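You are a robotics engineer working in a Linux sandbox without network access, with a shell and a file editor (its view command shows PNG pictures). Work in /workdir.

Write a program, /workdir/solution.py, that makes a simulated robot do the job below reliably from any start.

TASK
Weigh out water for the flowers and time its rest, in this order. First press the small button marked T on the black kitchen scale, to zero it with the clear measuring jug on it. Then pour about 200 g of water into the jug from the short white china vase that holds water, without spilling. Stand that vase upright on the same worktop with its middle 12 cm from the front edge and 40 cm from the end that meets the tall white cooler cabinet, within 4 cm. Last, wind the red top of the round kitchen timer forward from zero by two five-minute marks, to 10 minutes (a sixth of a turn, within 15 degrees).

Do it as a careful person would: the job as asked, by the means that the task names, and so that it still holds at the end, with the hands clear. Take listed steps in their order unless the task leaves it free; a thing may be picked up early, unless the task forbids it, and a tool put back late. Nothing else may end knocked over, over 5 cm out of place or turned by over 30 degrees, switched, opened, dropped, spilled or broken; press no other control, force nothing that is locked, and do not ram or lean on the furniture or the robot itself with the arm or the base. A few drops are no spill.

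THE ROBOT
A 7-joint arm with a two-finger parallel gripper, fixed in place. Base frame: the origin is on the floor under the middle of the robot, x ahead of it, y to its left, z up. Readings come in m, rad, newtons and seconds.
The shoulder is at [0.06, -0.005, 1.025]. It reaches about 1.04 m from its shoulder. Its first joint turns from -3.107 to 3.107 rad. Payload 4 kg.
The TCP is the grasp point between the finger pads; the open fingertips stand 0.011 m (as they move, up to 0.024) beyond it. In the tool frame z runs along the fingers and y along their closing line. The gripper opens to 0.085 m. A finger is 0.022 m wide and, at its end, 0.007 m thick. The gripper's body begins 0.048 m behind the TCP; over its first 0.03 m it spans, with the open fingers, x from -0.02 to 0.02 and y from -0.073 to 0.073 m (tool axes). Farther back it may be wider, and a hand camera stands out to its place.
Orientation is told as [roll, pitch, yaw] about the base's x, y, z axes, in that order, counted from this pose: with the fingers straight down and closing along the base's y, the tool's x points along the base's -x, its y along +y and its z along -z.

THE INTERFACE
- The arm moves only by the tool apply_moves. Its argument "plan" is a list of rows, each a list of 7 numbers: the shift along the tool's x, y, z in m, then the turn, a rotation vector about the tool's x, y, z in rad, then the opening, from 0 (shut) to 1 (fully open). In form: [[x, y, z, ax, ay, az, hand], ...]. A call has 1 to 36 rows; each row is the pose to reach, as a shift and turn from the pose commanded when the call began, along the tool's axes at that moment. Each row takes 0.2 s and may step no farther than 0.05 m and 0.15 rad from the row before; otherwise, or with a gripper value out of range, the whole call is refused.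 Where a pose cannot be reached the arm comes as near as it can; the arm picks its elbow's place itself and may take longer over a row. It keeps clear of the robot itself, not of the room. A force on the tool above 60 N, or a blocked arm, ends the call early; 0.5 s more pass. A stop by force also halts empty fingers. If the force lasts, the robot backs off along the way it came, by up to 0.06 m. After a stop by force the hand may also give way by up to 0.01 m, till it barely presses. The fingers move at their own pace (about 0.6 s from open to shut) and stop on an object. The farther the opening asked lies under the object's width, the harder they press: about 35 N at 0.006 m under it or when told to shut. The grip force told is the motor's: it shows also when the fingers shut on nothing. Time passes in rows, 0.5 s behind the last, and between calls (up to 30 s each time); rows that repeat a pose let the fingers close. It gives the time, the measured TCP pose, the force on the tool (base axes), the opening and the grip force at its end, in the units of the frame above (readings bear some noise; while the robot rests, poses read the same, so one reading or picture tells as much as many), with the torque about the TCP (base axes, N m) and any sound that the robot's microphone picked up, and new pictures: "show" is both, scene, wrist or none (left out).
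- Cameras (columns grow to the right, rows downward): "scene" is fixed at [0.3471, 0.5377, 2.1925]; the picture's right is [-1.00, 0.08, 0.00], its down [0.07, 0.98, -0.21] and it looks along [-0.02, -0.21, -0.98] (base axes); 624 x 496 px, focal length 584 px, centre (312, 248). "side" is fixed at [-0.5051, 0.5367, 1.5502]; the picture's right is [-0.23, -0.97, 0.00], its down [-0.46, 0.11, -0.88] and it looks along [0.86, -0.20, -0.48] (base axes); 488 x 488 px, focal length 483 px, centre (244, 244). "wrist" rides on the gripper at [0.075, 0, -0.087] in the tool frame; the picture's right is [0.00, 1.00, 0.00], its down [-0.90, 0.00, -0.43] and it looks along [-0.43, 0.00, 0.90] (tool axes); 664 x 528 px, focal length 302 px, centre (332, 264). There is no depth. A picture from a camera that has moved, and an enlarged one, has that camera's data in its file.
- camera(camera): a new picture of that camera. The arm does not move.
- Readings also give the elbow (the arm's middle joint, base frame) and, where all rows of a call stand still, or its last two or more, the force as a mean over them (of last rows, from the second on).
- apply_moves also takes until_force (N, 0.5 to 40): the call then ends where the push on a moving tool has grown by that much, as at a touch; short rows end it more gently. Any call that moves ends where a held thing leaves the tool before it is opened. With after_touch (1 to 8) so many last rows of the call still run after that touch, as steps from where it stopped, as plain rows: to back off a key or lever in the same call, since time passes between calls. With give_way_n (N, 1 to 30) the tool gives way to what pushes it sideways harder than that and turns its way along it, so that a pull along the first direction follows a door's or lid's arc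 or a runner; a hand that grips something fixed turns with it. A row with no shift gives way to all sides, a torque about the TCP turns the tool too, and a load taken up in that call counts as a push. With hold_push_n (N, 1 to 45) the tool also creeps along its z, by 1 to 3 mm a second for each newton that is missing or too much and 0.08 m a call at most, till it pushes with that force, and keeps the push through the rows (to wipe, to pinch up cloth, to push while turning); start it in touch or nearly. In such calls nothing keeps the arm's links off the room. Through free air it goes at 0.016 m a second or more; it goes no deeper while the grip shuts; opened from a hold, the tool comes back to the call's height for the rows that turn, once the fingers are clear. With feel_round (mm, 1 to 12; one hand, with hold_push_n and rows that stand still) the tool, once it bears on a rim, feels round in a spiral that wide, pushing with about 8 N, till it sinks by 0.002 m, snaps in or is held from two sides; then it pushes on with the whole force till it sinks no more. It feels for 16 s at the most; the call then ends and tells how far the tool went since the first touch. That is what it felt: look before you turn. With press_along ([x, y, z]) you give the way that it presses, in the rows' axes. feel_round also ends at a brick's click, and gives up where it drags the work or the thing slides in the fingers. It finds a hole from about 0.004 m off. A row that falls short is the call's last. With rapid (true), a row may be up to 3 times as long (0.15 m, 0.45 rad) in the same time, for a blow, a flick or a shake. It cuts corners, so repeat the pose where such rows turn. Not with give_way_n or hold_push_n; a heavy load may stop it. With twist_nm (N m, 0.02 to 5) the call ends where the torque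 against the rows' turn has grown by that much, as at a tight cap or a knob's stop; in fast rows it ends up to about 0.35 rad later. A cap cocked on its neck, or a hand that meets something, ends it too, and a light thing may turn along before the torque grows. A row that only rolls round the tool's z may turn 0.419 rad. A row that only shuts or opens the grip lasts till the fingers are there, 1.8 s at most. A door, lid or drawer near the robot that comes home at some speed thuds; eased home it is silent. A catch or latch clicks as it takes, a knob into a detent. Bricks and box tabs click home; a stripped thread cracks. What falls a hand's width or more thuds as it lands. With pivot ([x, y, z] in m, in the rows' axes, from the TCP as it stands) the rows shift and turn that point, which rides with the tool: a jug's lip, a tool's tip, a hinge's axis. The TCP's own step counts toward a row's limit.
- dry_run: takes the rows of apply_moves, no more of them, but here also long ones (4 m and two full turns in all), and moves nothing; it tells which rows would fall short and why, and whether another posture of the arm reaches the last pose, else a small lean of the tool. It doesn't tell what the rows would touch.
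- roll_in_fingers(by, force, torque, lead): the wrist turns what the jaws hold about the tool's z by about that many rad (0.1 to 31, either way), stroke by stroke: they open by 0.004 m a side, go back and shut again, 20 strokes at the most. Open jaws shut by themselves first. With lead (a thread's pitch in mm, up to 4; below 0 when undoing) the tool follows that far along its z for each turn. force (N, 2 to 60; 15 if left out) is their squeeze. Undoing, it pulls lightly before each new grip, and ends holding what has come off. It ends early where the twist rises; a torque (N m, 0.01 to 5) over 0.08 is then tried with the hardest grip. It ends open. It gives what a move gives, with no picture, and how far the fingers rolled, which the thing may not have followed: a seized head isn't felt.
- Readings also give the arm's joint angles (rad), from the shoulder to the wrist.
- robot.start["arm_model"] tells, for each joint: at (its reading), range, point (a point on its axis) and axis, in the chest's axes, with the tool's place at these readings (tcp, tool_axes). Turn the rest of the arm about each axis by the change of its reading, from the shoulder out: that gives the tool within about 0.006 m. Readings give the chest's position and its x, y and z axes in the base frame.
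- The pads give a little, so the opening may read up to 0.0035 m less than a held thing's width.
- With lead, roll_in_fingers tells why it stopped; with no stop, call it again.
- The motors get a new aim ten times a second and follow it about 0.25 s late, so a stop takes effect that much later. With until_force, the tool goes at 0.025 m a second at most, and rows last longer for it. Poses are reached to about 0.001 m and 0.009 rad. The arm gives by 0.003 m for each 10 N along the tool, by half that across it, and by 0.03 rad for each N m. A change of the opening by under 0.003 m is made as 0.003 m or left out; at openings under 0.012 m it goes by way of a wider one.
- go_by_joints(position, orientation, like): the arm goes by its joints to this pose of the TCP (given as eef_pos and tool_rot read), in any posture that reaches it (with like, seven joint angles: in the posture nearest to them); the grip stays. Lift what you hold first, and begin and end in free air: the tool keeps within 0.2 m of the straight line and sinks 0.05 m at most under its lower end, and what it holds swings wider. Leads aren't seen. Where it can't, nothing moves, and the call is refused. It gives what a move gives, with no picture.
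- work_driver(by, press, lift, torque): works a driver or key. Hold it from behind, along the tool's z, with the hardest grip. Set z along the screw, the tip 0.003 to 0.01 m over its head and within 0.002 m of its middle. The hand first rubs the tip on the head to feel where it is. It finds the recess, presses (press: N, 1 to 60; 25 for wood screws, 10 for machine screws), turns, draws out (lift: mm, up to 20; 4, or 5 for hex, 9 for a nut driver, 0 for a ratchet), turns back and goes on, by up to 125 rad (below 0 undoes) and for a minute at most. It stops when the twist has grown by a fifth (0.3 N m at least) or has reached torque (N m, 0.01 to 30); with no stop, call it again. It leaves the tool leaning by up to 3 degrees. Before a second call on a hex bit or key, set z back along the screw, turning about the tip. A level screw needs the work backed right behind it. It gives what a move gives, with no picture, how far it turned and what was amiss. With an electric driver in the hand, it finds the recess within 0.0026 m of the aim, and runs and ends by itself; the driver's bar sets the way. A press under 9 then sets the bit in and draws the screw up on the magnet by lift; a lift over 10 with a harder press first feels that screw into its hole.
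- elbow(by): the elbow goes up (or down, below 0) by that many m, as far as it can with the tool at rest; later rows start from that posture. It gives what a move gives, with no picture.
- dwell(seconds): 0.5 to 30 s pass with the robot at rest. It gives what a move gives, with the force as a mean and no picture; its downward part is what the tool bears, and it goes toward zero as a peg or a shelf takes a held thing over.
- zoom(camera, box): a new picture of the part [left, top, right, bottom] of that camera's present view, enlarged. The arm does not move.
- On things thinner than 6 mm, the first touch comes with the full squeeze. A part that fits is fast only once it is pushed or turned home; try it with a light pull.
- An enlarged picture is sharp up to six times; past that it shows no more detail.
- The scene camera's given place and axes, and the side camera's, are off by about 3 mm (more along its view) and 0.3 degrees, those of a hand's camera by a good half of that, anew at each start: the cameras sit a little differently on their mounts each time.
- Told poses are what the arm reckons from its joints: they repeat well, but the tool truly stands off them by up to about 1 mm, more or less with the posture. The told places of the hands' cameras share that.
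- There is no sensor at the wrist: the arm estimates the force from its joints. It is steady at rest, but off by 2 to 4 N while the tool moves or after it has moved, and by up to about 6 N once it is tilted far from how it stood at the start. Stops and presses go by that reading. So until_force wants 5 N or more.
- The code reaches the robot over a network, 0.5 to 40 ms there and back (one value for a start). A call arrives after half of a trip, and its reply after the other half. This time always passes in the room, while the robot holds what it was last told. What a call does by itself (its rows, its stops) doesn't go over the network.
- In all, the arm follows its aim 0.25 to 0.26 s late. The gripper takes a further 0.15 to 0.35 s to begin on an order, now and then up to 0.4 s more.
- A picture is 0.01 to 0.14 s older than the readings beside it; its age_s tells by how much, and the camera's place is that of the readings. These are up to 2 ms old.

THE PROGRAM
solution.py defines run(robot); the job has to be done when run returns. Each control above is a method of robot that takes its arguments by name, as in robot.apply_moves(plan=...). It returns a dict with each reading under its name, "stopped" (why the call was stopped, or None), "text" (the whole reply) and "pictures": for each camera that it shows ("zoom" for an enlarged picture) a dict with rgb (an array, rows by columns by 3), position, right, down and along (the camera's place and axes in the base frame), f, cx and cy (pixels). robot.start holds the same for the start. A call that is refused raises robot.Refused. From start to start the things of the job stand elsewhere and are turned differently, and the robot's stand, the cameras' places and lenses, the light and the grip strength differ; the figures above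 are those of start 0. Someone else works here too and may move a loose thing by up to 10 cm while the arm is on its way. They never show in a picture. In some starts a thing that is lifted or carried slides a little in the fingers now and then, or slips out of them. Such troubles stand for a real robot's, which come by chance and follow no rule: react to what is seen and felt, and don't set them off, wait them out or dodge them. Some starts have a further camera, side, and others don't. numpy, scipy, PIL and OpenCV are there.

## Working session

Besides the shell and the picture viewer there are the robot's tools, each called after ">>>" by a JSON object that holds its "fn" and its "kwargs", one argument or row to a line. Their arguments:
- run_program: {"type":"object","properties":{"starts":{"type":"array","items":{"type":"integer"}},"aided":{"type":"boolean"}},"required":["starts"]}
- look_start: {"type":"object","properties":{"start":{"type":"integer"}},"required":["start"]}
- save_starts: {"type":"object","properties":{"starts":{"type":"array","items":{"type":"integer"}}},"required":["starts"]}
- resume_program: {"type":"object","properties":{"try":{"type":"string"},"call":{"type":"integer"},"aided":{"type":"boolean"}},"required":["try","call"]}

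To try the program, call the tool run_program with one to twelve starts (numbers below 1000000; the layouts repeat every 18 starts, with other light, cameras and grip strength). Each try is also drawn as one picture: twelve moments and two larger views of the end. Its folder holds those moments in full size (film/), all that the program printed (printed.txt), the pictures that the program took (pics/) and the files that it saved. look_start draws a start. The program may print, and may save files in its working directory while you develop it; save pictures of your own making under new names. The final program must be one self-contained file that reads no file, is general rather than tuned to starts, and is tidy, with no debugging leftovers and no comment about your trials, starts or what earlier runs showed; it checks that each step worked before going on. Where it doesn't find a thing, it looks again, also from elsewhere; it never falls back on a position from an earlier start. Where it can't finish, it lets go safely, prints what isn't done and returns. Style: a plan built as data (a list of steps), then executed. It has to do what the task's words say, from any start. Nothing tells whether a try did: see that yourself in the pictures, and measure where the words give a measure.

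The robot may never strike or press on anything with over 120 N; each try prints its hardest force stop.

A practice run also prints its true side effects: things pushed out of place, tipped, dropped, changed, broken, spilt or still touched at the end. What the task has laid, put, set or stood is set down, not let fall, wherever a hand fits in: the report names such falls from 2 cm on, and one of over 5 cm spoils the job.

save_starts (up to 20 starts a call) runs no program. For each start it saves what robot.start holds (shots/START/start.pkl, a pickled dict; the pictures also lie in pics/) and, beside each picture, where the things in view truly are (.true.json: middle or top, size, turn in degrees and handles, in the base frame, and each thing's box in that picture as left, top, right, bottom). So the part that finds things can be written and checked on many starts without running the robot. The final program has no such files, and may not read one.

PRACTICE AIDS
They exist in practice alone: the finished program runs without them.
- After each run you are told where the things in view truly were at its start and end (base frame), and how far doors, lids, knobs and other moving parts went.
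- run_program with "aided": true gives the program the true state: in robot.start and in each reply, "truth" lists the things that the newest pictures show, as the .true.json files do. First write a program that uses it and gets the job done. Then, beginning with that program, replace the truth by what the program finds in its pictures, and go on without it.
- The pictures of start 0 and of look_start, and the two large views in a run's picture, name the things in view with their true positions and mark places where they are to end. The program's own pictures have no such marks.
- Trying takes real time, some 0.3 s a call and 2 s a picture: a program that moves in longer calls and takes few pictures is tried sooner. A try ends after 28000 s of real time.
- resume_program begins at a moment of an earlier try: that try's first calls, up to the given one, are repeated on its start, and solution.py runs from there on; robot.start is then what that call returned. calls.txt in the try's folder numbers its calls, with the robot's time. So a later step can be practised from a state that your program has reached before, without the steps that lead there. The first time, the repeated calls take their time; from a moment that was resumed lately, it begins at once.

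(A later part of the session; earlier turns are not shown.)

```bash
cd /workdir && sed -n 1,480p solution.py
```

```text
"""Zero the kitchen scale, pour 200 g of water from the vase, stand the vase aside, wind the timer.

Lengths are in metres and angles in degrees (joint angles in radians). Places are given in the
worktop's frame, which is found in the pictures: its origin lies on the floor under the worktop's
front corner at the cooler, x points to the cooler, y to the wall and z up.
"""
from collections import namedtuple
from itertools import product

import cv2
import numpy as np
from scipy.ndimage import median_filter
from scipy.signal import find_peaks
from scipy.spatial.transform import Rotation

# What the task asks for.
WATER_GRAMS = 200
VASE_GOAL = np.array([-0.40, 0.12])
TIMER_TURN = 60

# Sizes of the things.
WORKTOP_Z = 0.91
SCALE_SIZE = np.array([0.17, 0.22])
SCALE_TOP = WORKTOP_Z + 0.018
DISPLAY_SIZE = np.array([0.06, 0.024])
DISPLAY_ON_SCALE = np.array([0.0, -0.085, 0.0])
BUTTON_ON_SCALE = np.array([0.055, -0.086, 0.003])
JUG_FOOT_RADIUS, JUG_RIM_RADIUS, JUG_SPOUT, JUG_TOP = 0.051, 0.06, 0.072, SCALE_TOP + 0.145
VASE_RADIUS, VASE_WALL, VASE_HEIGHT, VASE_FLARE = 0.048, 0.0045, 0.16, 3.4
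VASE_TOP = WORKTOP_Z + VASE_HEIGHT
GRAMS_PER_DEGREE = 16.5
TIMER_RADIUS, TIMER_SEAM, TIMER_TOP = 0.031, WORKTOP_Z + 0.034, WORKTOP_Z + 0.062
TIN_RADIUS, TIN_TOP, TIN_KNOB_TOP = 0.056, WORKTOP_Z + 0.088, WORKTOP_Z + 0.11

# Zones that the arm keeps out of, as boxes (low corner, high corner) and posts (x, y, radius, foot, top).
WORKTOP_BOX = (-2.0, 0.0, 0.0, 0.0, 0.7, WORKTOP_Z)
FITTING_BOXES = {
    "wall": (-2.0, 0.61, 0.0, 1.0, 1.0, 3.0),
    "wall cupboard": (-0.8, 0.29, 1.42, 0.0, 0.7, 2.2),
    "cupboard light": (-0.8, 0.325, 1.402, 0.0, 0.38, 1.5),
    "cupboard handles": (-0.47, 0.245, 1.45, -0.33, 0.3, 1.63),
    "cooler": (0.055, 0.0, 0.0, 0.7, 0.7, 2.2),
    "cooler handle": (0.09, -0.067, 0.88, 0.12, 0.0, 1.27),
    "tap": (-1.06, 0.36, 0.9, -0.98, 0.6, 1.28),
}
FITTING_POSTS = {
    "kettle": (-0.125, 0.472, 0.082, 0.0, 1.16),
    "kettle handle": (-0.18, 0.378, 0.022, 0.0, 1.12),
}

# The robot: its mast and head as posts in the base frame, its hand as balls (x, y, z, radius).
ROBOT_POSTS = {"mast": (-0.048, 0.172, 0.03, 0.0, 1.55), "head": (-0.02, 0.18, 0.09, 1.48, 1.6)}
HAND_BALLS = np.array([
    [0, 0, -0.08, 0.042], [0, 0, -0.125, 0.044], [0, 0, -0.17, 0.047], [0, 0, -0.215, 0.05],
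    [0, 0, -0.265, 0.058], [-0.042, 0, -0.085, 0.032], [0.085, 0, -0.1, 0.025],
    [0.06, 0.025, -0.15, 0.028], [0.06, -0.025, -0.15, 0.028],
    [0, 0.052, -0.062, 0.022], [0, -0.052, -0.062, 0.022],
])
CAMERA_PLACE = np.array([0.075, 0, -0.087])
CAMERA_AXES = np.array([[0, 1, 0], [-0.9, 0, -0.43], [-0.43, 0, 0.9]])
FULL_OPENING, EMPTY_WIDTH = 0.085, 0.002
RIM_OPENING, PINCH_DEPTH, CARRY_LIFT = 0.036, 0.03, 0.035
SHUT_TIP, TIP_HALF_SIZE = 0.024, np.array([0.009, 0.006])
TOOL_AT_ZERO = np.diag([-1.0, 1.0, -1.0])
ROW_SECONDS, MAX_ROWS = 0.2, 36
HOVER_Z = 1.125

X, Y, Z = np.eye(3)
SAME = np.eye(4)


class Trouble(Exception):
    """A step did not work, and may be tried again."""


# ---------------------------------------------------------------- geometry

def turn(axis, degrees):
    axis = np.asarray(axis, float)
    return Rotation.from_rotvec(axis / np.linalg.norm(axis) * np.radians(degrees)).as_matrix()


def pose(rotation=np.eye(3), place=(0, 0, 0)):
    result = np.eye(4)
    result[:3, :3], result[:3, 3] = rotation, place
    return result


def shifted(frame, shift):
    return pose(frame[:3, :3], frame[:3, 3] + shift)


def carried(frame, points):
    """Points of a frame, seen from outside it."""
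    return np.asarray(points, float) @ frame[:3, :3].T + frame[:3, 3]


def bearing(vector):
    return np.degrees(np.arctan2(vector[1], vector[0]))


def heading(degrees):
    angle = np.radians(degrees)
    return np.stack([np.cos(angle), np.sin(angle), np.zeros_like(angle)], -1)


def wrapped(degrees):
    return (degrees + 180) % 360 - 180


def apart(a, b):
    """Distance and angle between two poses."""
    angle = Rotation.from_matrix(a[:3, :3].T @ b[:3, :3]).magnitude()
    return np.linalg.norm(a[:3, 3] - b[:3, 3]), np.degrees(angle)


def blend(a, b, shares):
    """Poses on the straight way from each pose of a to its pose of b: one set for each share."""
    spin = Rotation.from_matrix(a[..., :3, :3].swapaxes(-1, -2) @ b[..., :3, :3]).as_rotvec()
    poses = []
    for share in shares:
        between = a + (b - a) * share
        between[..., :3, :3] = a[..., :3, :3] @ Rotation.from_rotvec(spin * share).as_matrix()
        poses.append(between)
    return poses


def fingers_down(azimuth, lean=0):
    """Tool axes with the camera on the side of azimuth; lean tips the fingers to that side."""
    return turn(Z, azimuth) @ turn(Y, -lean) @ np.diag([1.0, -1.0, -1.0])


# The vase's frame sits in the middle of its rim, with x towards the pinched side.

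def vase_upright(place, lift, azimuth):
    return pose(turn(Z, azimuth), [place[0], place[1], VASE_TOP + lift])


def vase_over(jug, tilt, azimuth):
    """The tilted vase with its lip over the jug's middle and its wall just clear of the jug's rim."""
    slope = np.radians(max(0, 90 - VASE_FLARE - tilt))
    lip = np.array([*jug, JUG_TOP + JUG_SPOUT * np.tan(slope) + 0.02 / np.cos(slope)])
    rotation = turn(Z, azimuth) @ turn(Y, -tilt)
    return pose(rotation, lip + VASE_RADIUS * rotation[:, 0])


def rim_pinch(side, lean):
    """The tool in the vase's frame, with one pad on either face of the wall."""
    rotation = turn(Y, VASE_FLARE) @ turn(X, lean) @ fingers_down(90 * side)
    return pose(rotation, [VASE_RADIUS - 0.0028 - PINCH_DEPTH * np.tan(np.radians(VASE_FLARE)), 0, -PINCH_DEPTH])


def vase_balls():
    rims = [[*(radius * heading(angle)[:2]), depth, 0.002]
            for radius, depth in ((VASE_RADIUS, 0), (0.04, -VASE_HEIGHT)) for angle in range(0, 360, 30)]
    return np.array(rims + [[0, 0, -0.045, 0.047], [0, 0, -0.08, 0.045], [0, 0, -0.12, 0.043]])


# ---------------------------------------------------------------- choosing ways for the arm

class Arm:
    """Kinematics for many postures at once. Like the robot, it follows a way by least joint motion."""

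    def __init__(self, start, from_base):
        model = start["arm_model"]
        chest = from_base @ pose(np.array(start["chest axes"]).T, start["chest position"])
        self.at = np.array(model["at"])
        self.low, self.high = np.array(model["range"]).T
        self.points = carried(chest, model["point"])
        axes = np.array(model["axis"]) @ chest[:3, :3].T
        self.axes = axes / np.linalg.norm(axes, axis=1, keepdims=True)
        self.crosses = np.array([np.cross(np.eye(3), axis) for axis in self.axes])
        tool_axes = Rotation.from_matrix(np.array(model["tool_axes"]).T).as_matrix()
        self.tool = chest @ pose(tool_axes, model["tcp"])
        self.shoulder = self.points[1]

    def forward(self, joints):
        """Tool poses, and the point and axis of every joint."""
        spin, shift = np.tile(np.eye(3), (len(joints), 1, 1)), np.zeros((len(joints), 3))
        points, axes = [], []
        for point, axis, cross, angle in zip(self.points, self.axes, self.crosses, (joints - self.at).T):
            points.append(spin @ point + shift)
            axes.append(spin @ axis)
            angle = angle[:, None, None]
            spin = spin @ (np.eye(3) + np.sin(angle) * cross + (1 - np.cos(angle)) * (cross @ cross))
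            shift = points[-1] - spin @ point
        moved = np.tile(SAME, (len(joints), 1, 1))
        moved[:, :3, :3], moved[:, :3, 3] = spin, shift
        return moved @ self.tool, np.stack(points, 1), np.stack(axes, 1)

    def reach(self, goals, joints, rounds):
        """Joints near the given ones that put the tool at the goals, and whether they do."""
        for left in range(rounds, -1, -1):
            tools, points, axes = self.forward(joints)
            twist = Rotation.from_matrix(goals[:, :3, :3] @ tools[:, :3, :3].swapaxes(1, 2)).as_rotvec()
            error = np.hstack([goals[:, :3, 3] - tools[:, :3, 3], twist])
            if not left:
                return joints, np.linalg.norm(error, axis=1) < 0.003
            effect = np.concatenate([np.cross(axes, tools[:, None, :3, 3] - points), axes], 2)
            square = effect.swapaxes(1, 2) @ effect + 1e-4 * np.eye(6)
            step = (effect @ np.linalg.solve(square, error[..., None]))[..., 0]
            step *= 0.4 / np.maximum(0.4, abs(step).max(1, keepdims=True))
            joints = np.clip(joints + step, self.low, self.high)

    def postures(self, goals, now):
        """Postures with the elbow in various places for each goal, and the goal that each is for."""
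        ahead = bearing(np.cross(self.axes[1], Z))
        seeds = []
        for goal in goals:
            first = np.radians(wrapped(np.degrees(self.at[0]) + bearing(goal[:3, 3] - self.shoulder) - ahead))
            seeds.append([now] + [[first + 0.6 * swing, 0.5 + 0.3 * abs(swing), -swing, 1.3, 0.3 * swing, 1.4, 0]
                                  for swing in (-1.6, -1.0, -0.5, 0, 0.5, 1.0, 1.6)])
        owner = np.repeat(np.arange(len(goals)), len(seeds[0]))
        joints, reached = self.reach(goals[owner], np.concatenate(seeds), 22)
        return joints[reached], owner[reached]

    def balls(self, joints, opening):
        """Middles and radii of balls that cover the arm and the hand."""
        tools, points, axes = self.forward(joints)
        tip = SHUT_TIP - 0.013 * (opening / FULL_OPENING) ** 2
        fingers = [[0, side * (opening / 2 + out), tip - back, radius]
                   for side in (-1, 1) for out, back, radius in ((0.003, 0.01, 0.011), (0.008, 0.035, 0.016))]
        hand = np.vstack([fingers, HAND_BALLS])
        middles = [hand[:, :3] @ tools[:, :3, :3].swapaxes(1, 2) + tools[:, None, :3, 3]]
        radii = list(hand[:, 3])
        for start, end, count, radius in ((1, 3, 5, 0.062), (3, 5, 4, 0.058)):
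            middles.append(np.linspace(points[:, start], points[:, end], count + 2, axis=1)[:, 1:-1])
            radii += [radius] * count
        for joint, radius in ((3, 0.056), (5, 0.049)):
            middles.append(points[:, joint, None] + np.array([[-0.03], [0.03]]) * axes[:, joint, None])
            radii += [radius] * 2
        return np.concatenate(middles, 1), np.array(radii)


def clearance(middles, radii, boxes, posts):
    """Least gap between each set of balls and the boxes and posts."""
    x, y, z = np.moveaxis(middles, -1, 0)
    outsides = [(np.maximum(x0 - x, x - x1), np.maximum(y0 - y, y - y1), np.maximum(z0 - z, z - z1))
                for x0, y0, z0, x1, y1, z1 in boxes]
    outsides += [(np.hypot(x - px, y - py) - radius, np.maximum(foot - z, z - top))
                 for px, py, radius, foot, top in posts]
    gap = np.inf
    for parts in outsides:
        gap = np.minimum(gap, np.sqrt(sum(np.maximum(part, 0) ** 2 for part in parts)))
    return (gap - radii).min(-1)


def sight_gap(middles, radii, eye, point):
    """Least gap between each set of balls and the line of sight from an eye to a point."""
    along = (eye - point) / np.linalg.norm(eye - point)
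    offsets = middles - point
    across = offsets - np.maximum(offsets @ along, 0)[..., None] * along
    return (np.linalg.norm(across, axis=-1) - radii).min(-1)


# A way leads a frame through its keys; the tool rides in that frame at hold. Cost tells how unwelcome it is.
Way = namedtuple("Way", "keys hold cost choice", defaults=(SAME, 0.0, None))


class Planner:
    """Rates ways by how clear they keep of the room, the things and the joints' limits."""

    def __init__(self, start, from_base):
        self.arm = Arm(start, from_base)
        self.boxes, self.posts = dict(FITTING_BOXES), dict(FITTING_POSTS)
        for name, (x, y, *size) in ROBOT_POSTS.items():
            self.posts[name] = (*carried(from_base, [x, y, 0])[:2], *size)
        self.random = np.random.default_rng(0)

    def note(self, name, place, radius, top):
        self.posts[name] = (place[0], place[1], radius, 0.0, top)

    def sees(self, eye, point, name):
        """Whether no other thing stands between an eye and a point of the named thing."""
        others = [post for other, post in self.posts.items() if other != name]
        return clearance(np.linspace(eye, point, 40), np.linspace(0, 0.015, 40), [], others) > 0

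    def rate(self, joints, ways, opening, ignore=(), vase=False, watch=None, near=0.0):
        """Cost of each way from its joints (infinite where it fails), and the joints at its end.

        With vase, the frame is the carried vase. watch is (camera, points, first key from which on
        the camera has to see those points). A gap under near rules a way out.
        """
        keys, holds = np.array([way.keys for way in ways]), np.array([way.hold for way in ways])
        boxes = [box for name, box in self.boxes.items() if name not in ignore]
        posts = [post for name, post in self.posts.items() if name not in ignore]
        load = vase_balls()
        gap, load_gap, slack, sight = np.full((4, len(ways)), 1.0)
        fine = np.ones(len(ways), bool)
        samples = [(0, keys[:, 0])]
        for leg in range(keys.shape[1] - 1):
            lengths = np.linalg.norm(keys[:, leg + 1, :3] - keys[:, leg, :3], axis=1) / [0.2, 0.2, 0.2, 0.03]
            count = int(np.clip(np.ceil(lengths.max()), 1, 10))
            shares = np.arange(1, count + 1) / count
            samples += [(leg, frames) for frames in blend(keys[:, leg], keys[:, leg + 1], shares)]
        for leg, frames in samples:
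            joints, reached = self.arm.reach(frames @ holds, joints, 3)
            fine &= reached
            middles, radii = self.arm.balls(joints, opening)
            gap = np.minimum(gap, clearance(middles, radii, boxes + [WORKTOP_BOX], posts))
            room = np.minimum(joints - self.arm.low, self.arm.high - joints).min(1)
            slack = np.minimum(slack, np.minimum(room, (joints[:, 3] - 0.2) / 2))
            if vase:
                shell = load[:, :3] @ frames[:, :3, :3].swapaxes(1, 2) + frames[:, None, :3, 3]
                load_gap = np.minimum(load_gap, clearance(shell, load[:, 3], boxes, posts))
                middles, radii = np.concatenate([middles, shell], 1), np.r_[radii, load[:, 3]]
            if watch and leg >= watch[2]:
                for point in watch[1]:
                    sight = np.minimum(sight, sight_gap(middles, radii, watch[0], point))
        cost = (np.array([way.cost for way in ways]) + 8 * np.exp(-gap / 0.012) + 4 * np.exp(-load_gap / 0.01)
                + 3 * np.exp(-slack / 0.08) + 1 - np.tanh(sight / 0.015))
        return np.where(fine & (np.minimum(gap, load_gap) > near) & (slack > 0.01), cost, np.inf), joints

    def starts(self, now, ways, opening, **options):
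        """Ways that work, best first, each as (cost, way, posture to begin in, joints at its end)."""
        firsts, owner = self.arm.postures(np.array([way.keys[0] @ way.hold for way in ways]), now)
        if not len(firsts):
            return []
        tried = [ways[k] for k in owner]
        cost, lasts = self.rate(firsts, tried, opening, **options)
        cost += 0.08 * np.linalg.norm(firsts - now, axis=1) + 0.1 * abs(firsts[:, 2])
        works = np.flatnonzero(np.isfinite(cost))
        if len(works):
            cost[works] += 8 * self.lack(np.tile(now, (len(works), 1)), firsts[works], opening, 16)
        return [(cost[k], tried[k], firsts[k], lasts[k]) for k in works[np.argsort(cost[works])]]

    def lack(self, ends, others, opening, count):
        """How much closer to things than is good the arm comes on straight lines of the joints from the ends."""
        over_things = (*WORKTOP_BOX[:5], JUG_TOP)
        boxes, posts = [*self.boxes.values(), over_things], list(self.posts.values())
        shares = np.linspace(0, 1, count)
        gaps = np.array([clearance(*self.arm.balls(ends + (others - ends) * share, opening), boxes, posts)
                         for share in shares])
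        return np.maximum(np.minimum(gaps[0] + 0.06 * shares[:, None], 0.03) - gaps, 0).max(0)

    def route(self, now, goal, opening):
        """Postures that lead from now to goal on straight lines of the joints, or None."""
        vias = now + (goal - now) * np.r_[0.5, self.random.uniform(0.1, 0.9, 199)][:, None]
        for spread in (0.6, 0.3, 0.15, 0.08):
            vias[1:] += self.random.normal(0, spread, (199, 7)) * self.random.uniform(0.1, 1, (199, 1))
            vias = np.clip(vias, self.arm.low + 0.1, self.arm.high - 0.1)
            lack = np.maximum(*(self.lack(np.tile(end, (200, 1)), vias, opening, 12) for end in (now, goal)))
            length = np.linalg.norm(vias - now, axis=1) + np.linalg.norm(goal - vias, axis=1)
            order = np.argsort(length + 150 * lack)
            via, vias = vias[order[0]], vias[np.tile(order[:10], 20)]
            if order[0] == 0 and lack[0] < 0.002:
                break
        if lack[order[0]] > 0.015:
            return None
        return [goal] if np.allclose(via, (now + goal) / 2) else [via, goal]

    def strides(self, now, goal):
        """The line from now to goal in pieces so short that the tool goes nearly straight in each."""
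        for count in range(1, 9):
            stops = np.linspace(now, goal, count + 1)
            places = self.arm.forward(np.linspace(now, goal, 8 * count + 1))[0][:, :3, 3]
            chords = np.vstack([np.linspace(a, b, 8, endpoint=False) for a, b in zip(places[::8], places[8::8])])
            stray = places[:-1] - chords
            if np.linalg.norm(stray, axis=1).max() < 0.08 and stray[:, 2].min() > -0.02:
                break
        return stops[1:]


def hovering(tool):
    return shifted(tool, max(0, HOVER_Z - tool[2, 3]) * Z)


def look_ways(points, eyes):
    """Poses in which the hand's camera, at one of the eyes, sees all the points past the fingers."""
    ways = []
    for eye, azimuth, lean in product(eyes, range(0, 360, 30), (-20, 0, 20, 40)):
        rotation = fingers_down(azimuth, lean)
        right, down, along = CAMERA_AXES @ ((np.reshape(points, (-1, 3)) - eye) @ rotation).T
        off_middle = np.maximum(abs(right) / 0.9, abs(down + 0.3 * along) / 0.47) / np.maximum(along, 1e-3)
        if off_middle.max() < 1:
            ways.append(Way([hovering(pose(rotation, eye - rotation @ CAMERA_PLACE))], cost=off_middle.max()))
    return ways


def press_keys(scale, azimuth, towards, slant):
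    """The lowest corner of the shut fingertips high over the button, just above it, and pushed in."""
    rotation = turn(Z, towards) @ turn(Y, -slant) @ fingers_down(azimuth)
    corner = np.r_[-np.tanh(rotation[2, :2] / 0.1) * TIP_HALF_SIZE, SHUT_TIP]
    on_button = pose(rotation, carried(scale, BUTTON_ON_SCALE) - rotation @ corner)
    above = shifted(on_button, 0.012 * Z)
    return [hovering(shifted(above, -0.09 * rotation[:, 2])), above, shifted(on_button, -0.008 * Z)]


def press_ways(scale):
    return [Way(press_keys(scale, *choice)[:2], cost=0.02 * choice[2], choice=choice)
            for choice in product(range(0, 360, 45), (90, 60, 30), (15, 25, 40))]


def fetch_ways(vase, destination, leans):
    """From over the vase down to its rim, and with the vase low over the worktop to the destination."""
    ways = []
    hover = HOVER_Z - VASE_TOP + PINCH_DEPTH - 0.005
    detours = ((vase + destination) / 2, [vase[0], destination[1]], [destination[0], vase[1]])
    for azimuth, side, lean, (via, lift) in product(range(-120, 121, 30), (1, -1), leans,
                                                    [(via, CARRY_LIFT) for via in detours] + [(detours[0], 0.09)]):
        keys = [vase_upright(vase, height, azimuth) for height in (hover, 0, lift)]
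        keys += [vase_upright(via, lift, azimuth / 2), vase_upright(destination, lift, 0)]
        length = np.linalg.norm(np.subtract(via, vase)) + np.linalg.norm(np.subtract(via, destination))
        cost = 0.002 * abs(azimuth) + 0.15 * abs(lean) + 40 * (lift - CARRY_LIFT) + length
        ways.append(Way(keys, rim_pinch(side, lean), cost, azimuth))
    return ways


def pour_ways(jug, staged, hold):
    """From the staging place tilted to beside the jug, sideways over it, and on to the steepest tilt."""
    ways = []
    for entry, azimuth, tilt in product((0, 15, 30), (0, 15, 30), (40, 46, 52)):
        over = vase_over(jug, tilt, entry)
        keys = [staged, shifted(over, -(0.135 + 0.001 * entry) * Y), over]
        keys += [vase_over(jug, angle, azimuth) for angle in (tilt, 60, 73, 86)]
        cost = 0.06 * (tilt - 40) + 0.008 * abs(azimuth - entry) + 0.004 * entry
        ways.append(Way(keys, hold, cost, (tilt, azimuth)))
    return ways


def dial_keys(timer, azimuth, lean, angle, back, tip):
    """Down to the timer's dial, clockwise round with it by the angle, and up again.

    The poses high over it lie back along the fingers by so much, and are tipped out from under the cupboard.
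    """
    grips = []
    for share in (0.5, 0, -0.5):
        rotation = fingers_down(azimuth + share * angle, lean)
        grips.append(pose(rotation, [*timer, TIMER_TOP - 0.011] - 0.008 * rotation[:, 2]))
    before, after = (shifted(grip, -0.045 * grip[:3, 2]) for grip in (grips[0], grips[-1]))
    first, last = (hovering(pose(turn(X, tip) @ key[:3, :3], key[:3, 3] - back * key[:3, 2]))
                   for key in (before, after))
    return [first, before, *grips, after, last]


def dial_ways(timer, angle):
    """Sets of ways to turn the dial, each for less room than the one before; the last turn it only in part."""
    leans, hovers = (0, 15, 30, 45), [(0, 0)]
    for part in (angle, *np.unique(np.minimum(angle, [angle, 33, 23]))[::-1]):
        yield [Way(dial_keys(timer, azimuth, lean, part, *hover), cost=0.02 * abs(lean) + 0.03 * (angle - part),
                   choice=(azimuth, lean, part, *hover))
               for azimuth, lean, hover in product(range(0, 360, 12), leans, hovers)]
        leans, hovers = (-15, 0, 15, 30, 45, 58), [(0, 0), (0, 25), (0.1, 10), (0.2, 0)]


# ---------------------------------------------------------------- pictures

class View:
    """A picture with its camera in the worktop's frame."""

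    def __init__(self, picture, from_base):
        self.rgb = np.asarray(picture["rgb"], np.float32)
        self.grey = self.rgb.mean(2)
        self.eye = carried(from_base, picture["position"])
        self.axes = np.array([picture[name] for name in ("right", "down", "along")]) @ from_base[:3, :3].T
        self.f, self.centre = picture["f"], np.array([picture["cx"], picture["cy"]])
        self.size = np.array(self.grey.shape[::-1])

    def depth(self, points):
        return (points - self.eye) @ self.axes[2]

    def project(self, points):
        depth = np.maximum(self.depth(points), 1e-3)[..., None]
        return self.centre + self.f * ((points - self.eye) @ self.axes[:2].T) / depth

    def holds(self, points):
        inside = abs(self.project(points) - self.size / 2) < self.size / 2 - 2
        return inside[..., 0] & inside[..., 1]

    def sample(self, image, points):
        """Values of an image of this view at rows of points."""
        pixels = np.float32(self.project(points) - 0.5)
        return cv2.remap(image, pixels, None, cv2.INTER_LINEAR, borderMode=cv2.BORDER_REPLICATE)

    def smoothed(self, point, length):
        """The grey picture, blurred over a length at a point."""
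        return cv2.GaussianBlur(self.grey, (0, 0), max(0.4, length * self.f / self.depth(point)))

    def shade(self, blur=0.7):
        """Brightness on a scale on which a step is the same in any light."""
```

```bash
cd /workdir && sed -n 480,900p solution.py
```

```text
        """Brightness on a scale on which a step is the same in any light."""
        return np.log(cv2.GaussianBlur(self.grey, (0, 0), blur) + 8)

    def tint(self, channel):
        """How far one colour outweighs both others."""
        rgb = cv2.GaussianBlur(self.rgb, (0, 0), 0.8)
        return (rgb[..., channel] - np.delete(rgb, channel, 2).max(2)) / (rgb[..., channel] + 12)

    def excess(self, image, points, others, clear):
        """For pairs of points, from -1 to 1, whether the image is clearly higher at the first; 0 if out of view."""
        rise = self.sample(image, points) - self.sample(image, others)
        return np.tanh(rise / clear) * (self.holds(points) & self.holds(others))

    def outline(self, points, outward, low, high, gap):
        """Points just inside and just outside the outline of an upright thing that reaches from low to high."""
        facing = ((self.eye - points) * outward).sum(-1, keepdims=True) > 0
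        edge = points * [1, 1, 0] + np.where(facing, low, high) * Z
        return edge - gap * outward, edge + gap * outward


def sheet(frame, half_size, step):
    """A grid of points in a frame's level; columns run along its x and rows against its y."""
    columns, rows = (np.arange(-count, count + 1) * step for count in np.round(np.divide(half_size, step)))
    x, y = np.meshgrid(columns, -rows)
    return carried(frame, np.dstack([x, y, np.zeros_like(x)]))


def best_fit(score, start, spans, rounds=3, count=7):
    """The values within the spans round start that score best, and their score."""
    steps = np.array(list(product(np.linspace(-1, 1, count), repeat=len(start))))
    for _ in range(rounds):
        grid = start + steps * spans
        scores = score(grid)
        start, spans = grid[scores.argmax()], np.divide(spans, count / 2.8)
    return start, scores.max()


# ---------------------------------------------------------------- reading the scale

# Signs of the display, each as 24 rows of 16 dots.
SIGNS = {
    "0": "00000fe01ff03ef03c7838383838783c783c783c783c783c3838383838783c781ff00fe007c000000000000000000000",
    "1": "000007c00fc03fc03bc033c003c003c003c003c003c003c003c003c003c003c03ffc3ffc000000000000000000000000",
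    "2": "00000fe01ff03ef8387838380078007800f001f003e007c00f001e003c003c007ffc7ffc000000000000000000000000",
    "3": "00000fe03ff03cf8787830380078007803f007e007f00078003c103c783c7c783ff81ff007c000000000000000000000",
    "4": "000000f001f003f003f007f00e700e701c703870387070707ffc7ffe7ffc007000700070002000000000000000000000",
    "5": "00001ffc1ffe3ffc3c003c003fe03ff03ffc3ffc383e001e001e001e381e3c7c3ffc1ff80fe000800000000000000000",
    "6": "00000fe01ff03ef83c70380078007be07ff07ff87c787838783c383c38383c781ff00ff0038000000000000000000000",
    "7": "00003ffc7ffe7ffe003c003c007800f000f001e001e003c003c003c00380038007800780078003000000000000000000",
    "8": "00000fe03ff83c783838383838383c781ff00fe03ef83838783c783c783c3c3c3ff81ff007c000000000000000000000",
    "9": "00000fe03ff03cf8787878387838783c787c3cfc3ffc1fbc003d003938793c783ff01fe0078000000000000000000000",
    "g": "000000000000000000001fbc3ffc7cfc787c783c703c703c703c783c787c7c7c3ffc1fbc003c003c38783ff81ff00fc0",
}


def sign_image(rows):
    dots = [[int(dot) for dot in f"{int(rows[k:k + 4], 16):016b}"] for k in range(0, len(rows), 4)]
    return cv2.GaussianBlur(cv2.resize(np.float32(dots), None, fx=2.5, fy=2.5), (0, 0), 1.2)


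def display_cells(view, scale):
    """For each number of digits, the cells of these digits and of the unit; none unless all the display shows."""
    step = 0.00025
    display = scale @ pose(place=DISPLAY_ON_SCALE)
    patch = view.sample(view.smoothed(display[:3, 3], step / 2), sheet(display, DISPLAY_SIZE / 2 + 0.018, step))
    width, height = np.round(DISPLAY_SIZE / step).astype(int)
    window = np.pad(np.ones((height, width), np.float32), 8)
    window[14:-14, 18:-18] = window[8:-8, 8:-8].mean() * 0.7
    left, top = np.add(cv2.minMaxLoc(cv2.matchTemplate(patch, window, cv2.TM_CCOEFF_NORMED))[3], 8)
    lit = patch[top + 3:top + height - 3, left + 3:left + width - 3]
    blank = np.maximum(cv2.morphologyEx(lit, cv2.MORPH_CLOSE, np.ones((25, 25))), 1)
    if blank.mean(0).min() < 0.55 * np.median(blank):
        return
    ink = np.pad(1 - lit / blank, 3)
    for digits in (1, 2, 3):
        ems = 0.556 * digits + 0.889
        em = min(86, 205 / ems)
        middles = np.r_[0.556 * (np.arange(digits) + 0.5), ems - 0.31] - ems / 2
        zoom = em / 86 * 4 / 3
        cuts = [np.array([[zoom, 0, width / 2 + middle * em - 22 * zoom], [0, zoom, 47 - 33 * zoom]])
                for middle in middles]
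        yield [cv2.warpAffine(ink, cut, (46, 66), flags=cv2.INTER_LINEAR | cv2.WARP_INVERSE_MAP) for cut in cuts]


def read_display(view, scale):
    """The grams that the scale shows, or None where they can't be told for sure."""
    signs = {sign: sign_image(rows) for sign, rows in SIGNS.items()}
    for cells in display_cells(view, scale):
        text = ""
        for cell in cells:
            fits = sorted((cv2.matchTemplate(cell, image, cv2.TM_CCOEFF_NORMED).max(), sign)
                          for sign, image in signs.items())
            text += fits[-1][1] if fits[-1][0] > 0.8 and fits[-1][0] - fits[-2][0] > 0.03 else "?"
        if text[:-1].isdigit() and text[-1] == "g":
            return int(text[:-1])
    return None


# ---------------------------------------------------------------- finding things

ROUND = heading(np.arange(0, 360, 10))


def rectangle_sides(size, count):
    """Points along the sides of a rectangle, short of its corners, and the outward direction at each."""
    outward = np.repeat(heading(np.array([0, 90, 180, 270])), count, 0)
    along = np.cross(Z, outward) * np.tile(np.linspace(-0.8, 0.8, count), 4)[:, None]
    return (outward + along) * [*size / 2, 0], outward


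def scale_score(view, shade, guesses, gap):
    """For each x, y and turn: how well a dark slab with a lit display shows there."""
    spins = Rotation.from_euler("z", guesses[:, 2:], degrees=True).as_matrix().swapaxes(1, 2)
    middles = np.c_[guesses[:, :2], np.full(len(guesses), SCALE_TOP)][:, None]
    points, outward = rectangle_sides(SCALE_SIZE, 10)
    inside, outside = view.outline(middles + points @ spins, outward @ spins, WORKTOP_Z, SCALE_TOP, gap)
    slab = view.excess(shade, outside, inside, 0.6).mean(1)
    points, outward = rectangle_sides(DISPLAY_SIZE, 5)
    inside, outside = (middles + (DISPLAY_ON_SCALE + points + side * min(gap, 0.003) * outward) @ spins
                       for side in (-1, 1))
    return 0.6 * slab + 0.4 * view.excess(shade, inside, outside, 0.6).mean(1)


def scale_guesses(view, shade):
    """The likeliest x, y and turn of the scale anywhere in the picture."""
    step = 0.005
    points = sheet(pose(place=[*view.eye[:2], SCALE_TOP]), [1.3, 1.3], step)
    level, seen = view.sample(shade, points), view.holds(points)
    around, guesses = sheet(SAME, [0.17, 0.17], step), []
    for angle in range(0, 360, 10):
        on_scale = around @ turn(Z, angle)
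        beyond = (abs(on_scale[..., :2]) - SCALE_SIZE / 2).max(-1)
        lit = (abs(on_scale - DISPLAY_ON_SCALE)[..., :2] < DISPLAY_SIZE / 2).all(-1)
        parts = ((beyond > 0) & (beyond < 0.025), (beyond < 0) & ~lit, lit)
        pattern = sum(weight * part / part.sum() for weight, part in zip((1, -1.5, 0.5), parts))
        fit = cv2.filter2D(level, -1, np.float32(pattern)) * seen
        guesses.append([fit.max(), *points.reshape(-1, 3)[fit.argmax(), :2], angle])
    return np.array(sorted(guesses, reverse=True))[:8, 1:]


def find_scale(view, near=None):
    """The pose of the scale's top, or None."""
    shade = view.shade()
    guesses = scale_guesses(view, shade) if near is None else [[*near[:2, 3], bearing(near[:, 0])]]
    fits = []
    for guess in guesses:
        guess, _ = best_fit(lambda grid: scale_score(view, shade, grid, 0.008), guess, [0.018, 0.018, 7], 2)
        gap = max(0.0015, 1.2 * view.depth(np.r_[guess[:2], SCALE_TOP]) / view.f)
        fits.append(best_fit(lambda grid: scale_score(view, shade, grid, gap), guess, [0.005, 0.005, 2.5]))
    (x, y, angle), score = max(fits, key=lambda fit: fit[1])
    if score > 0.45:
        return pose(turn(Z, angle), [x, y, SCALE_TOP])
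    return None if near is None else find_scale(view)


def edge_profile(view, colours, frame, scale, reach):
    """Distances along a frame's x, and for each how much of a line across it shows as an edge."""
    points = sheet(frame @ pose(place=[0.25, sum(reach) / 2, 0]), [0.18, (reach[1] - reach[0]) / 2], 0.003)
    beside = (abs(carried(np.linalg.inv(scale), points)[..., :2]) - SCALE_SIZE / 2).max(-1)
    seen = view.holds(points) & (beside > 0.018)
    level = cv2.blur(view.sample(colours, points), (1, 11))
    rise = np.gradient(level, axis=1) * 2
    strength = np.hypot(rise.mean(2) / 0.1, rise.std(2) / 0.015)
    shares = (np.tanh(strength) ** 2 * seen).sum(0) / max(seen.sum(0).max(), 60)
    return carried(np.linalg.inv(frame), points[0])[:, 0], shares


def find_corner(view, scale):
    """The worktop's frame, from the first long straight edges in front of the scale and to its right."""
    colours = np.log(cv2.GaussianBlur(view.rgb, (0, 0), 0.7) + 8)
    middle = shifted(scale, (WORKTOP_Z - SCALE_TOP) * Z)

    def profiles(angle):
        return [edge_profile(view, colours, middle @ pose(turn(Z, angle + side)), scale, reach)
                for side, reach in ((0, (-0.1, 0.25)), (-90, (-0.4, 0.08)))]

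    def sharpness(angle):
        return sum((shares - median_filter(shares, 9)).max() for _, shares in profiles(angle))

    angle = max(np.arange(-18, 19, 1.5), key=sharpness)
    angle = max(angle + np.linspace(-1, 1, 9), key=sharpness)
    edges = []
    for distances, shares in profiles(angle):
        shares = shares - median_filter(shares, 9)
        peaks, _ = find_peaks(shares, height=0.3)
        if not len(peaks):
            return None
        top = slice(peaks[0] - 1, peaks[0] + 2)
        edges.append(np.average(distances[top], weights=np.maximum(shares[top], 0)))
    return middle @ pose(turn(Z, angle)) @ pose(place=[edges[0], -edges[1], -WORKTOP_Z])


def find_round(score, near, step, least, reach=0.035):
    """The place on the worktop, or within reach of near, where a round thing scores best; None if under least."""
    middle, half_size = ([-0.5, 0.3], [0.48, 0.28]) if near is None else (near, [reach, reach])
    grid = sheet(pose(place=[*middle, 0]), half_size, step)[..., :2]
    scores = np.array([score(row) for row in grid])
    place, best = best_fit(score, grid.reshape(-1, 2)[scores.argmax()], [step, step], 2)
    return place if best > least else None


def circles(places, radius, z):
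    return np.c_[places, np.full(len(places), z)][:, None] + radius * ROUND


def find_jug(view, scale):
    """The jug's place, from its foot, which shows lighter than the scale under it."""
    shade = view.shade(1.0)

    def score(places):
        inside, outside = (circles(places, JUG_FOOT_RADIUS + gap, SCALE_TOP) for gap in (-0.002, 0.003))
        return view.excess(shade, inside, outside, 0.12).mean(1)

    return find_round(score, scale[:2, 3], 0.003, 0.4, reach=0.07)


def find_vase(view, near=None):
    """The standing vase's place, from its light rim round a darker hollow that is not the tin's green."""
    shade, green = view.shade(), view.tint(1)

    def score(places):
        rim, inside, outside, hollow = (circles(places, VASE_RADIUS - walls * VASE_WALL, VASE_TOP)
                                        for walls in (0.5, 1.5, -0.5, 3))
        inner, outer = view.excess(shade, rim, inside, 0.15), view.excess(shade, rim, outside, 0.15)
        if near is not None:
            outer = abs(outer) * (inner > 0)
        return (0.7 * inner + 0.3 * outer).mean(1) * (view.sample(green, hollow) < 0.15).mean(1)

    return find_round(score, near, 0.003, 0.45 if near is None else 0.55)


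def find_coloured(view, channel, radius, low, high, near, least):
    """The place of an upright round thing that has a strong colour from low to high."""
    tint = view.tint(channel)

    def score(places, gap):
        inside, outside = view.outline(circles(places, radius, low), ROUND, low, high, gap)
        core = view.sample(tint, circles(places, radius / 2, high))
        return view.excess(tint, inside, outside, 0.3).mean(1) * (core > 0.15).mean(1)

    place = find_round(lambda places: score(places, 0.006), near, 0.006, least)
    if place is None:
        return None
    return best_fit(lambda places: score(places, 0.002), place, [0.005, 0.005])[0]


def find_timer(view, near=None):
    return find_coloured(view, 0, TIMER_RADIUS - 0.0005, TIMER_TOP - 0.011, TIMER_TOP - 0.004, near, 0.4)


def find_tin(view):
    return find_coloured(view, 1, TIN_RADIUS - 0.001, WORKTOP_Z, TIN_TOP - 0.008, None, 0.3)


def find_held_vase(view, tool, hold):
    """The tool's pose in the held vase's frame, from its rim and outline in the hand's picture, or None."""
    shade = view.shade(1.2)
    eye = carried(hold @ np.linalg.inv(tool), view.eye)
    graze = np.degrees(np.arccos(min(1, VASE_RADIUS / np.hypot(*eye[:2]))))
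    outward = heading(bearing(eye) + graze * np.r_[[-1] * 8, np.linspace(-1, 1, 16), [1] * 8])
    depths = VASE_HEIGHT * np.r_[np.linspace(0.3, 0.95, 8), [1] * 16, np.linspace(0.3, 0.95, 8)][:, None]
    body = (VASE_RADIUS - depths * np.tan(np.radians(VASE_FLARE))) * outward - depths * Z

    def slid(slides):
        moves = np.tile(SAME, (len(slides), 1, 1))
        moves[:, :3, :3] = Rotation.from_euler("xy", slides[:, 1:], degrees=True).as_matrix()
        moves[:, 2, 3] = slides[:, 0]
        return moves @ np.linalg.inv(hold)

    def score(slides):
        frames = tool @ slid(slides)

        def edge(points, gap):
            sides = [(points + side * gap) @ frames[:, :3, :3].swapaxes(1, 2) + frames[:, None, :3, 3]
                     for side in (1, -1)]
            return view.excess(shade, *sides, 0.2)

        inner, outer = (edge(radius * ROUND, 0.001 * ROUND) for radius in (VASE_RADIUS - 0.0042, VASE_RADIUS - 0.0005))
        fit = inner.mean(1) + 0.5 * abs(outer).mean(1) + abs(edge(body, 0.002 * outward)).mean(1)
        return fit - abs(slides) @ [2, 0.01, 0.01]

    fits = [best_fit(score, np.array([slide, 0, 0]), [0.014, 3, 6], 2, 13) for slide in (0.004, 0.032)]
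    slide, best = max(fits, key=lambda fit: fit[1])
    # The pads keep the wall between them, so only a slide and a turn in their plane count.
    return np.linalg.inv(slid(slide[None] * [1, 0, 1])[0]) if best > 0.8 else None


# ---------------------------------------------------------------- reading the timer

def number_image(minutes):
    image = np.zeros((50, 120), np.float32)
    digits = str(minutes)
    for place, digit in enumerate(digits):
        left = 58 + 36 * place - 18 * len(digits)
        image[:, left:left + 40] += sign_image(SIGNS[digit])[:50]
    return image


def read_dial(view, timer):
    """The bearings of the dial's zero mark and of the pointer on the base, each None where it can't be told."""
    bearings = bearing(view.eye[:2] - timer) + np.arange(-62, 62, 0.218)
    ring = np.r_[timer, 0] + (TIMER_RADIUS - 0.0003) * heading(bearings)

    def band(image, high, low):
        return view.sample(image, ring + np.arange(high, low, -0.000112)[:, None, None] * Z)

    ink = -band(cv2.GaussianBlur(view.rgb[..., 0], (0, 0), 1.0), TIMER_SEAM + 0.0185, TIMER_SEAM + 0.0085)
    numbers = (0, 10, 20, 40, 50)
    fits = np.array([cv2.matchTemplate(ink, number_image(number), cv2.TM_CCOEFF_NORMED).max(0) for number in numbers])
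    best, column = np.unravel_index(fits.argmax(), fits.shape)
    rival = np.delete(fits, best, 0)[:, max(0, column - 25):column + 25].max()
    zero = bearings[column + 60] - 6 * numbers[best] if fits.max() > 0.7 and fits.max() - rival > 0.05 else None
    red = band(view.tint(0), TIMER_SEAM + 0.001, TIMER_SEAM - 0.004).mean(0) > 0.3
    return zero, bearings[red].mean() if 8 < red.sum() < 40 else None


# ---------------------------------------------------------------- moving the robot

class Hand:
    """The robot's controls, in the worktop's frame."""

    def __init__(self, robot):
        self.robot = robot
        self.reading = robot.start
        self.opening = FULL_OPENING
        self.use_frame(SAME)

    def use_frame(self, to_base):
        self.to_base, self.from_base = to_base, np.linalg.inv(to_base)
        self.aim = self.tool()

    def tool(self):
        rotation = Rotation.from_euler("xyz", self.reading["tool_rot"]).as_matrix() @ TOOL_AT_ZERO
        return self.from_base @ pose(rotation, self.reading["eef_pos"])

    def joints(self):
        return np.array(self.reading["joint angles"])

    def width(self):
        return self.reading["grip_width"]

    def call(self, control, **arguments):
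        try:
            reply = getattr(self.robot, control)(**arguments)
        except self.robot.Refused as refusal:
            raise Trouble(f"{control} was refused: {refusal}") from None
        if "eef_pos" in reply:
            self.reading = reply
        return reply

    def wait(self, seconds):
        self.call("dwell", seconds=seconds)

    def settle(self, goal, reply, touching=False):
        """Takes in how a move ended. Returns whether it ended at a touch."""
        distance, angle = apart(self.tool(), goal)
        self.aim = goal if distance < 0.003 and angle < 1.5 and not reply["stopped"] else self.tool()
        if reply["stopped"]:
            if touching and "as much as was asked" in reply["stopped"]:
                return True
            raise Trouble(f"a move was stopped: {reply['stopped']}")
        if distance > 0.02 or angle > 5:
            raise Trouble("a move fell short")
        return False

    def send(self, poses, **options):
        steps = np.linalg.inv(self.aim) @ np.array(poses)
        turns = Rotation.from_matrix(steps[:, :3, :3]).as_rotvec()
        rows = np.c_[steps[:, :3, 3], turns, np.full(len(steps), self.opening / FULL_OPENING)]
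        reply = self.call("apply_moves", plan=rows.tolist(), **options)
        return self.settle(poses[-1], reply, "until_force" in options)

    def follow(self, keys, hold=SAME, speed=0.12, spin=24, **options):
        """Leads the frame that the tool rides in through the keys, easing in and out of each."""
        frame, legs = self.aim @ np.linalg.inv(hold), []
        for key in keys:
            distance, angle = apart(frame @ hold, key @ hold)
            rows = max(1, int(np.ceil(1.3 * max(distance / speed, angle / spin) / ROW_SECONDS)))
            pieces = int(np.ceil(rows / MAX_ROWS))
            time = np.linspace(0, 1, int(np.ceil(rows / pieces)) + 1)[1:]
            for piece in range(pieces):
                legs.append([part @ hold for part in blend(frame, key, (piece + time ** 2 * (3 - 2 * time)) / pieces)])
            frame = key
        poses = []
        for leg in legs:
            if len(poses) + len(leg) > MAX_ROWS:
                self.send(poses, **options)
                poses = []
            poses += leg
        self.send(poses, **options)

    def feel(self, goal, force, step=0.004):
        """Goes slowly straight to the goal. Returns whether a touch ended the move."""
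        count = int(np.clip(np.ceil(apart(self.aim, goal)[0] / step), 1, MAX_ROWS))
        return self.send(blend(self.aim, goal, np.arange(1, count + 1) / count), until_force=force)

    def grip(self, opening):
        self.opening = opening
        reply = self.call("apply_moves", plan=[[0, 0, 0, 0, 0, 0, opening / FULL_OPENING]])
        self.settle(self.aim, reply)

    def ease_off(self):
        """Lifts the hand briskly, since a press leaves its commanded pose below the true one."""
        rows = [[*(rise * self.aim[2, :3]), 0, 0, 0, self.opening / FULL_OPENING] for rise in (0.015, 0.025, 0.03)]
        self.call("apply_moves", plan=rows)
        self.aim = self.tool()

    def swing(self, goal, posture):
        in_base = self.to_base @ goal
        angles = Rotation.from_matrix(in_base[:3, :3] @ TOOL_AT_ZERO).as_euler("xyz")
        reply = self.call("go_by_joints", position=in_base[:3, 3].tolist(), orientation=angles.tolist(),
                          like=posture.tolist())
        self.settle(goal, reply)

    def view(self, camera):
        return View(self.call("camera", camera=camera)["pictures"][camera], self.from_base)

    def close_up(self, camera, view, point, radius):
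        """An enlarged picture round a point, or None if the camera's view does not hold that point."""
        if not view.holds(point):
            return None
```

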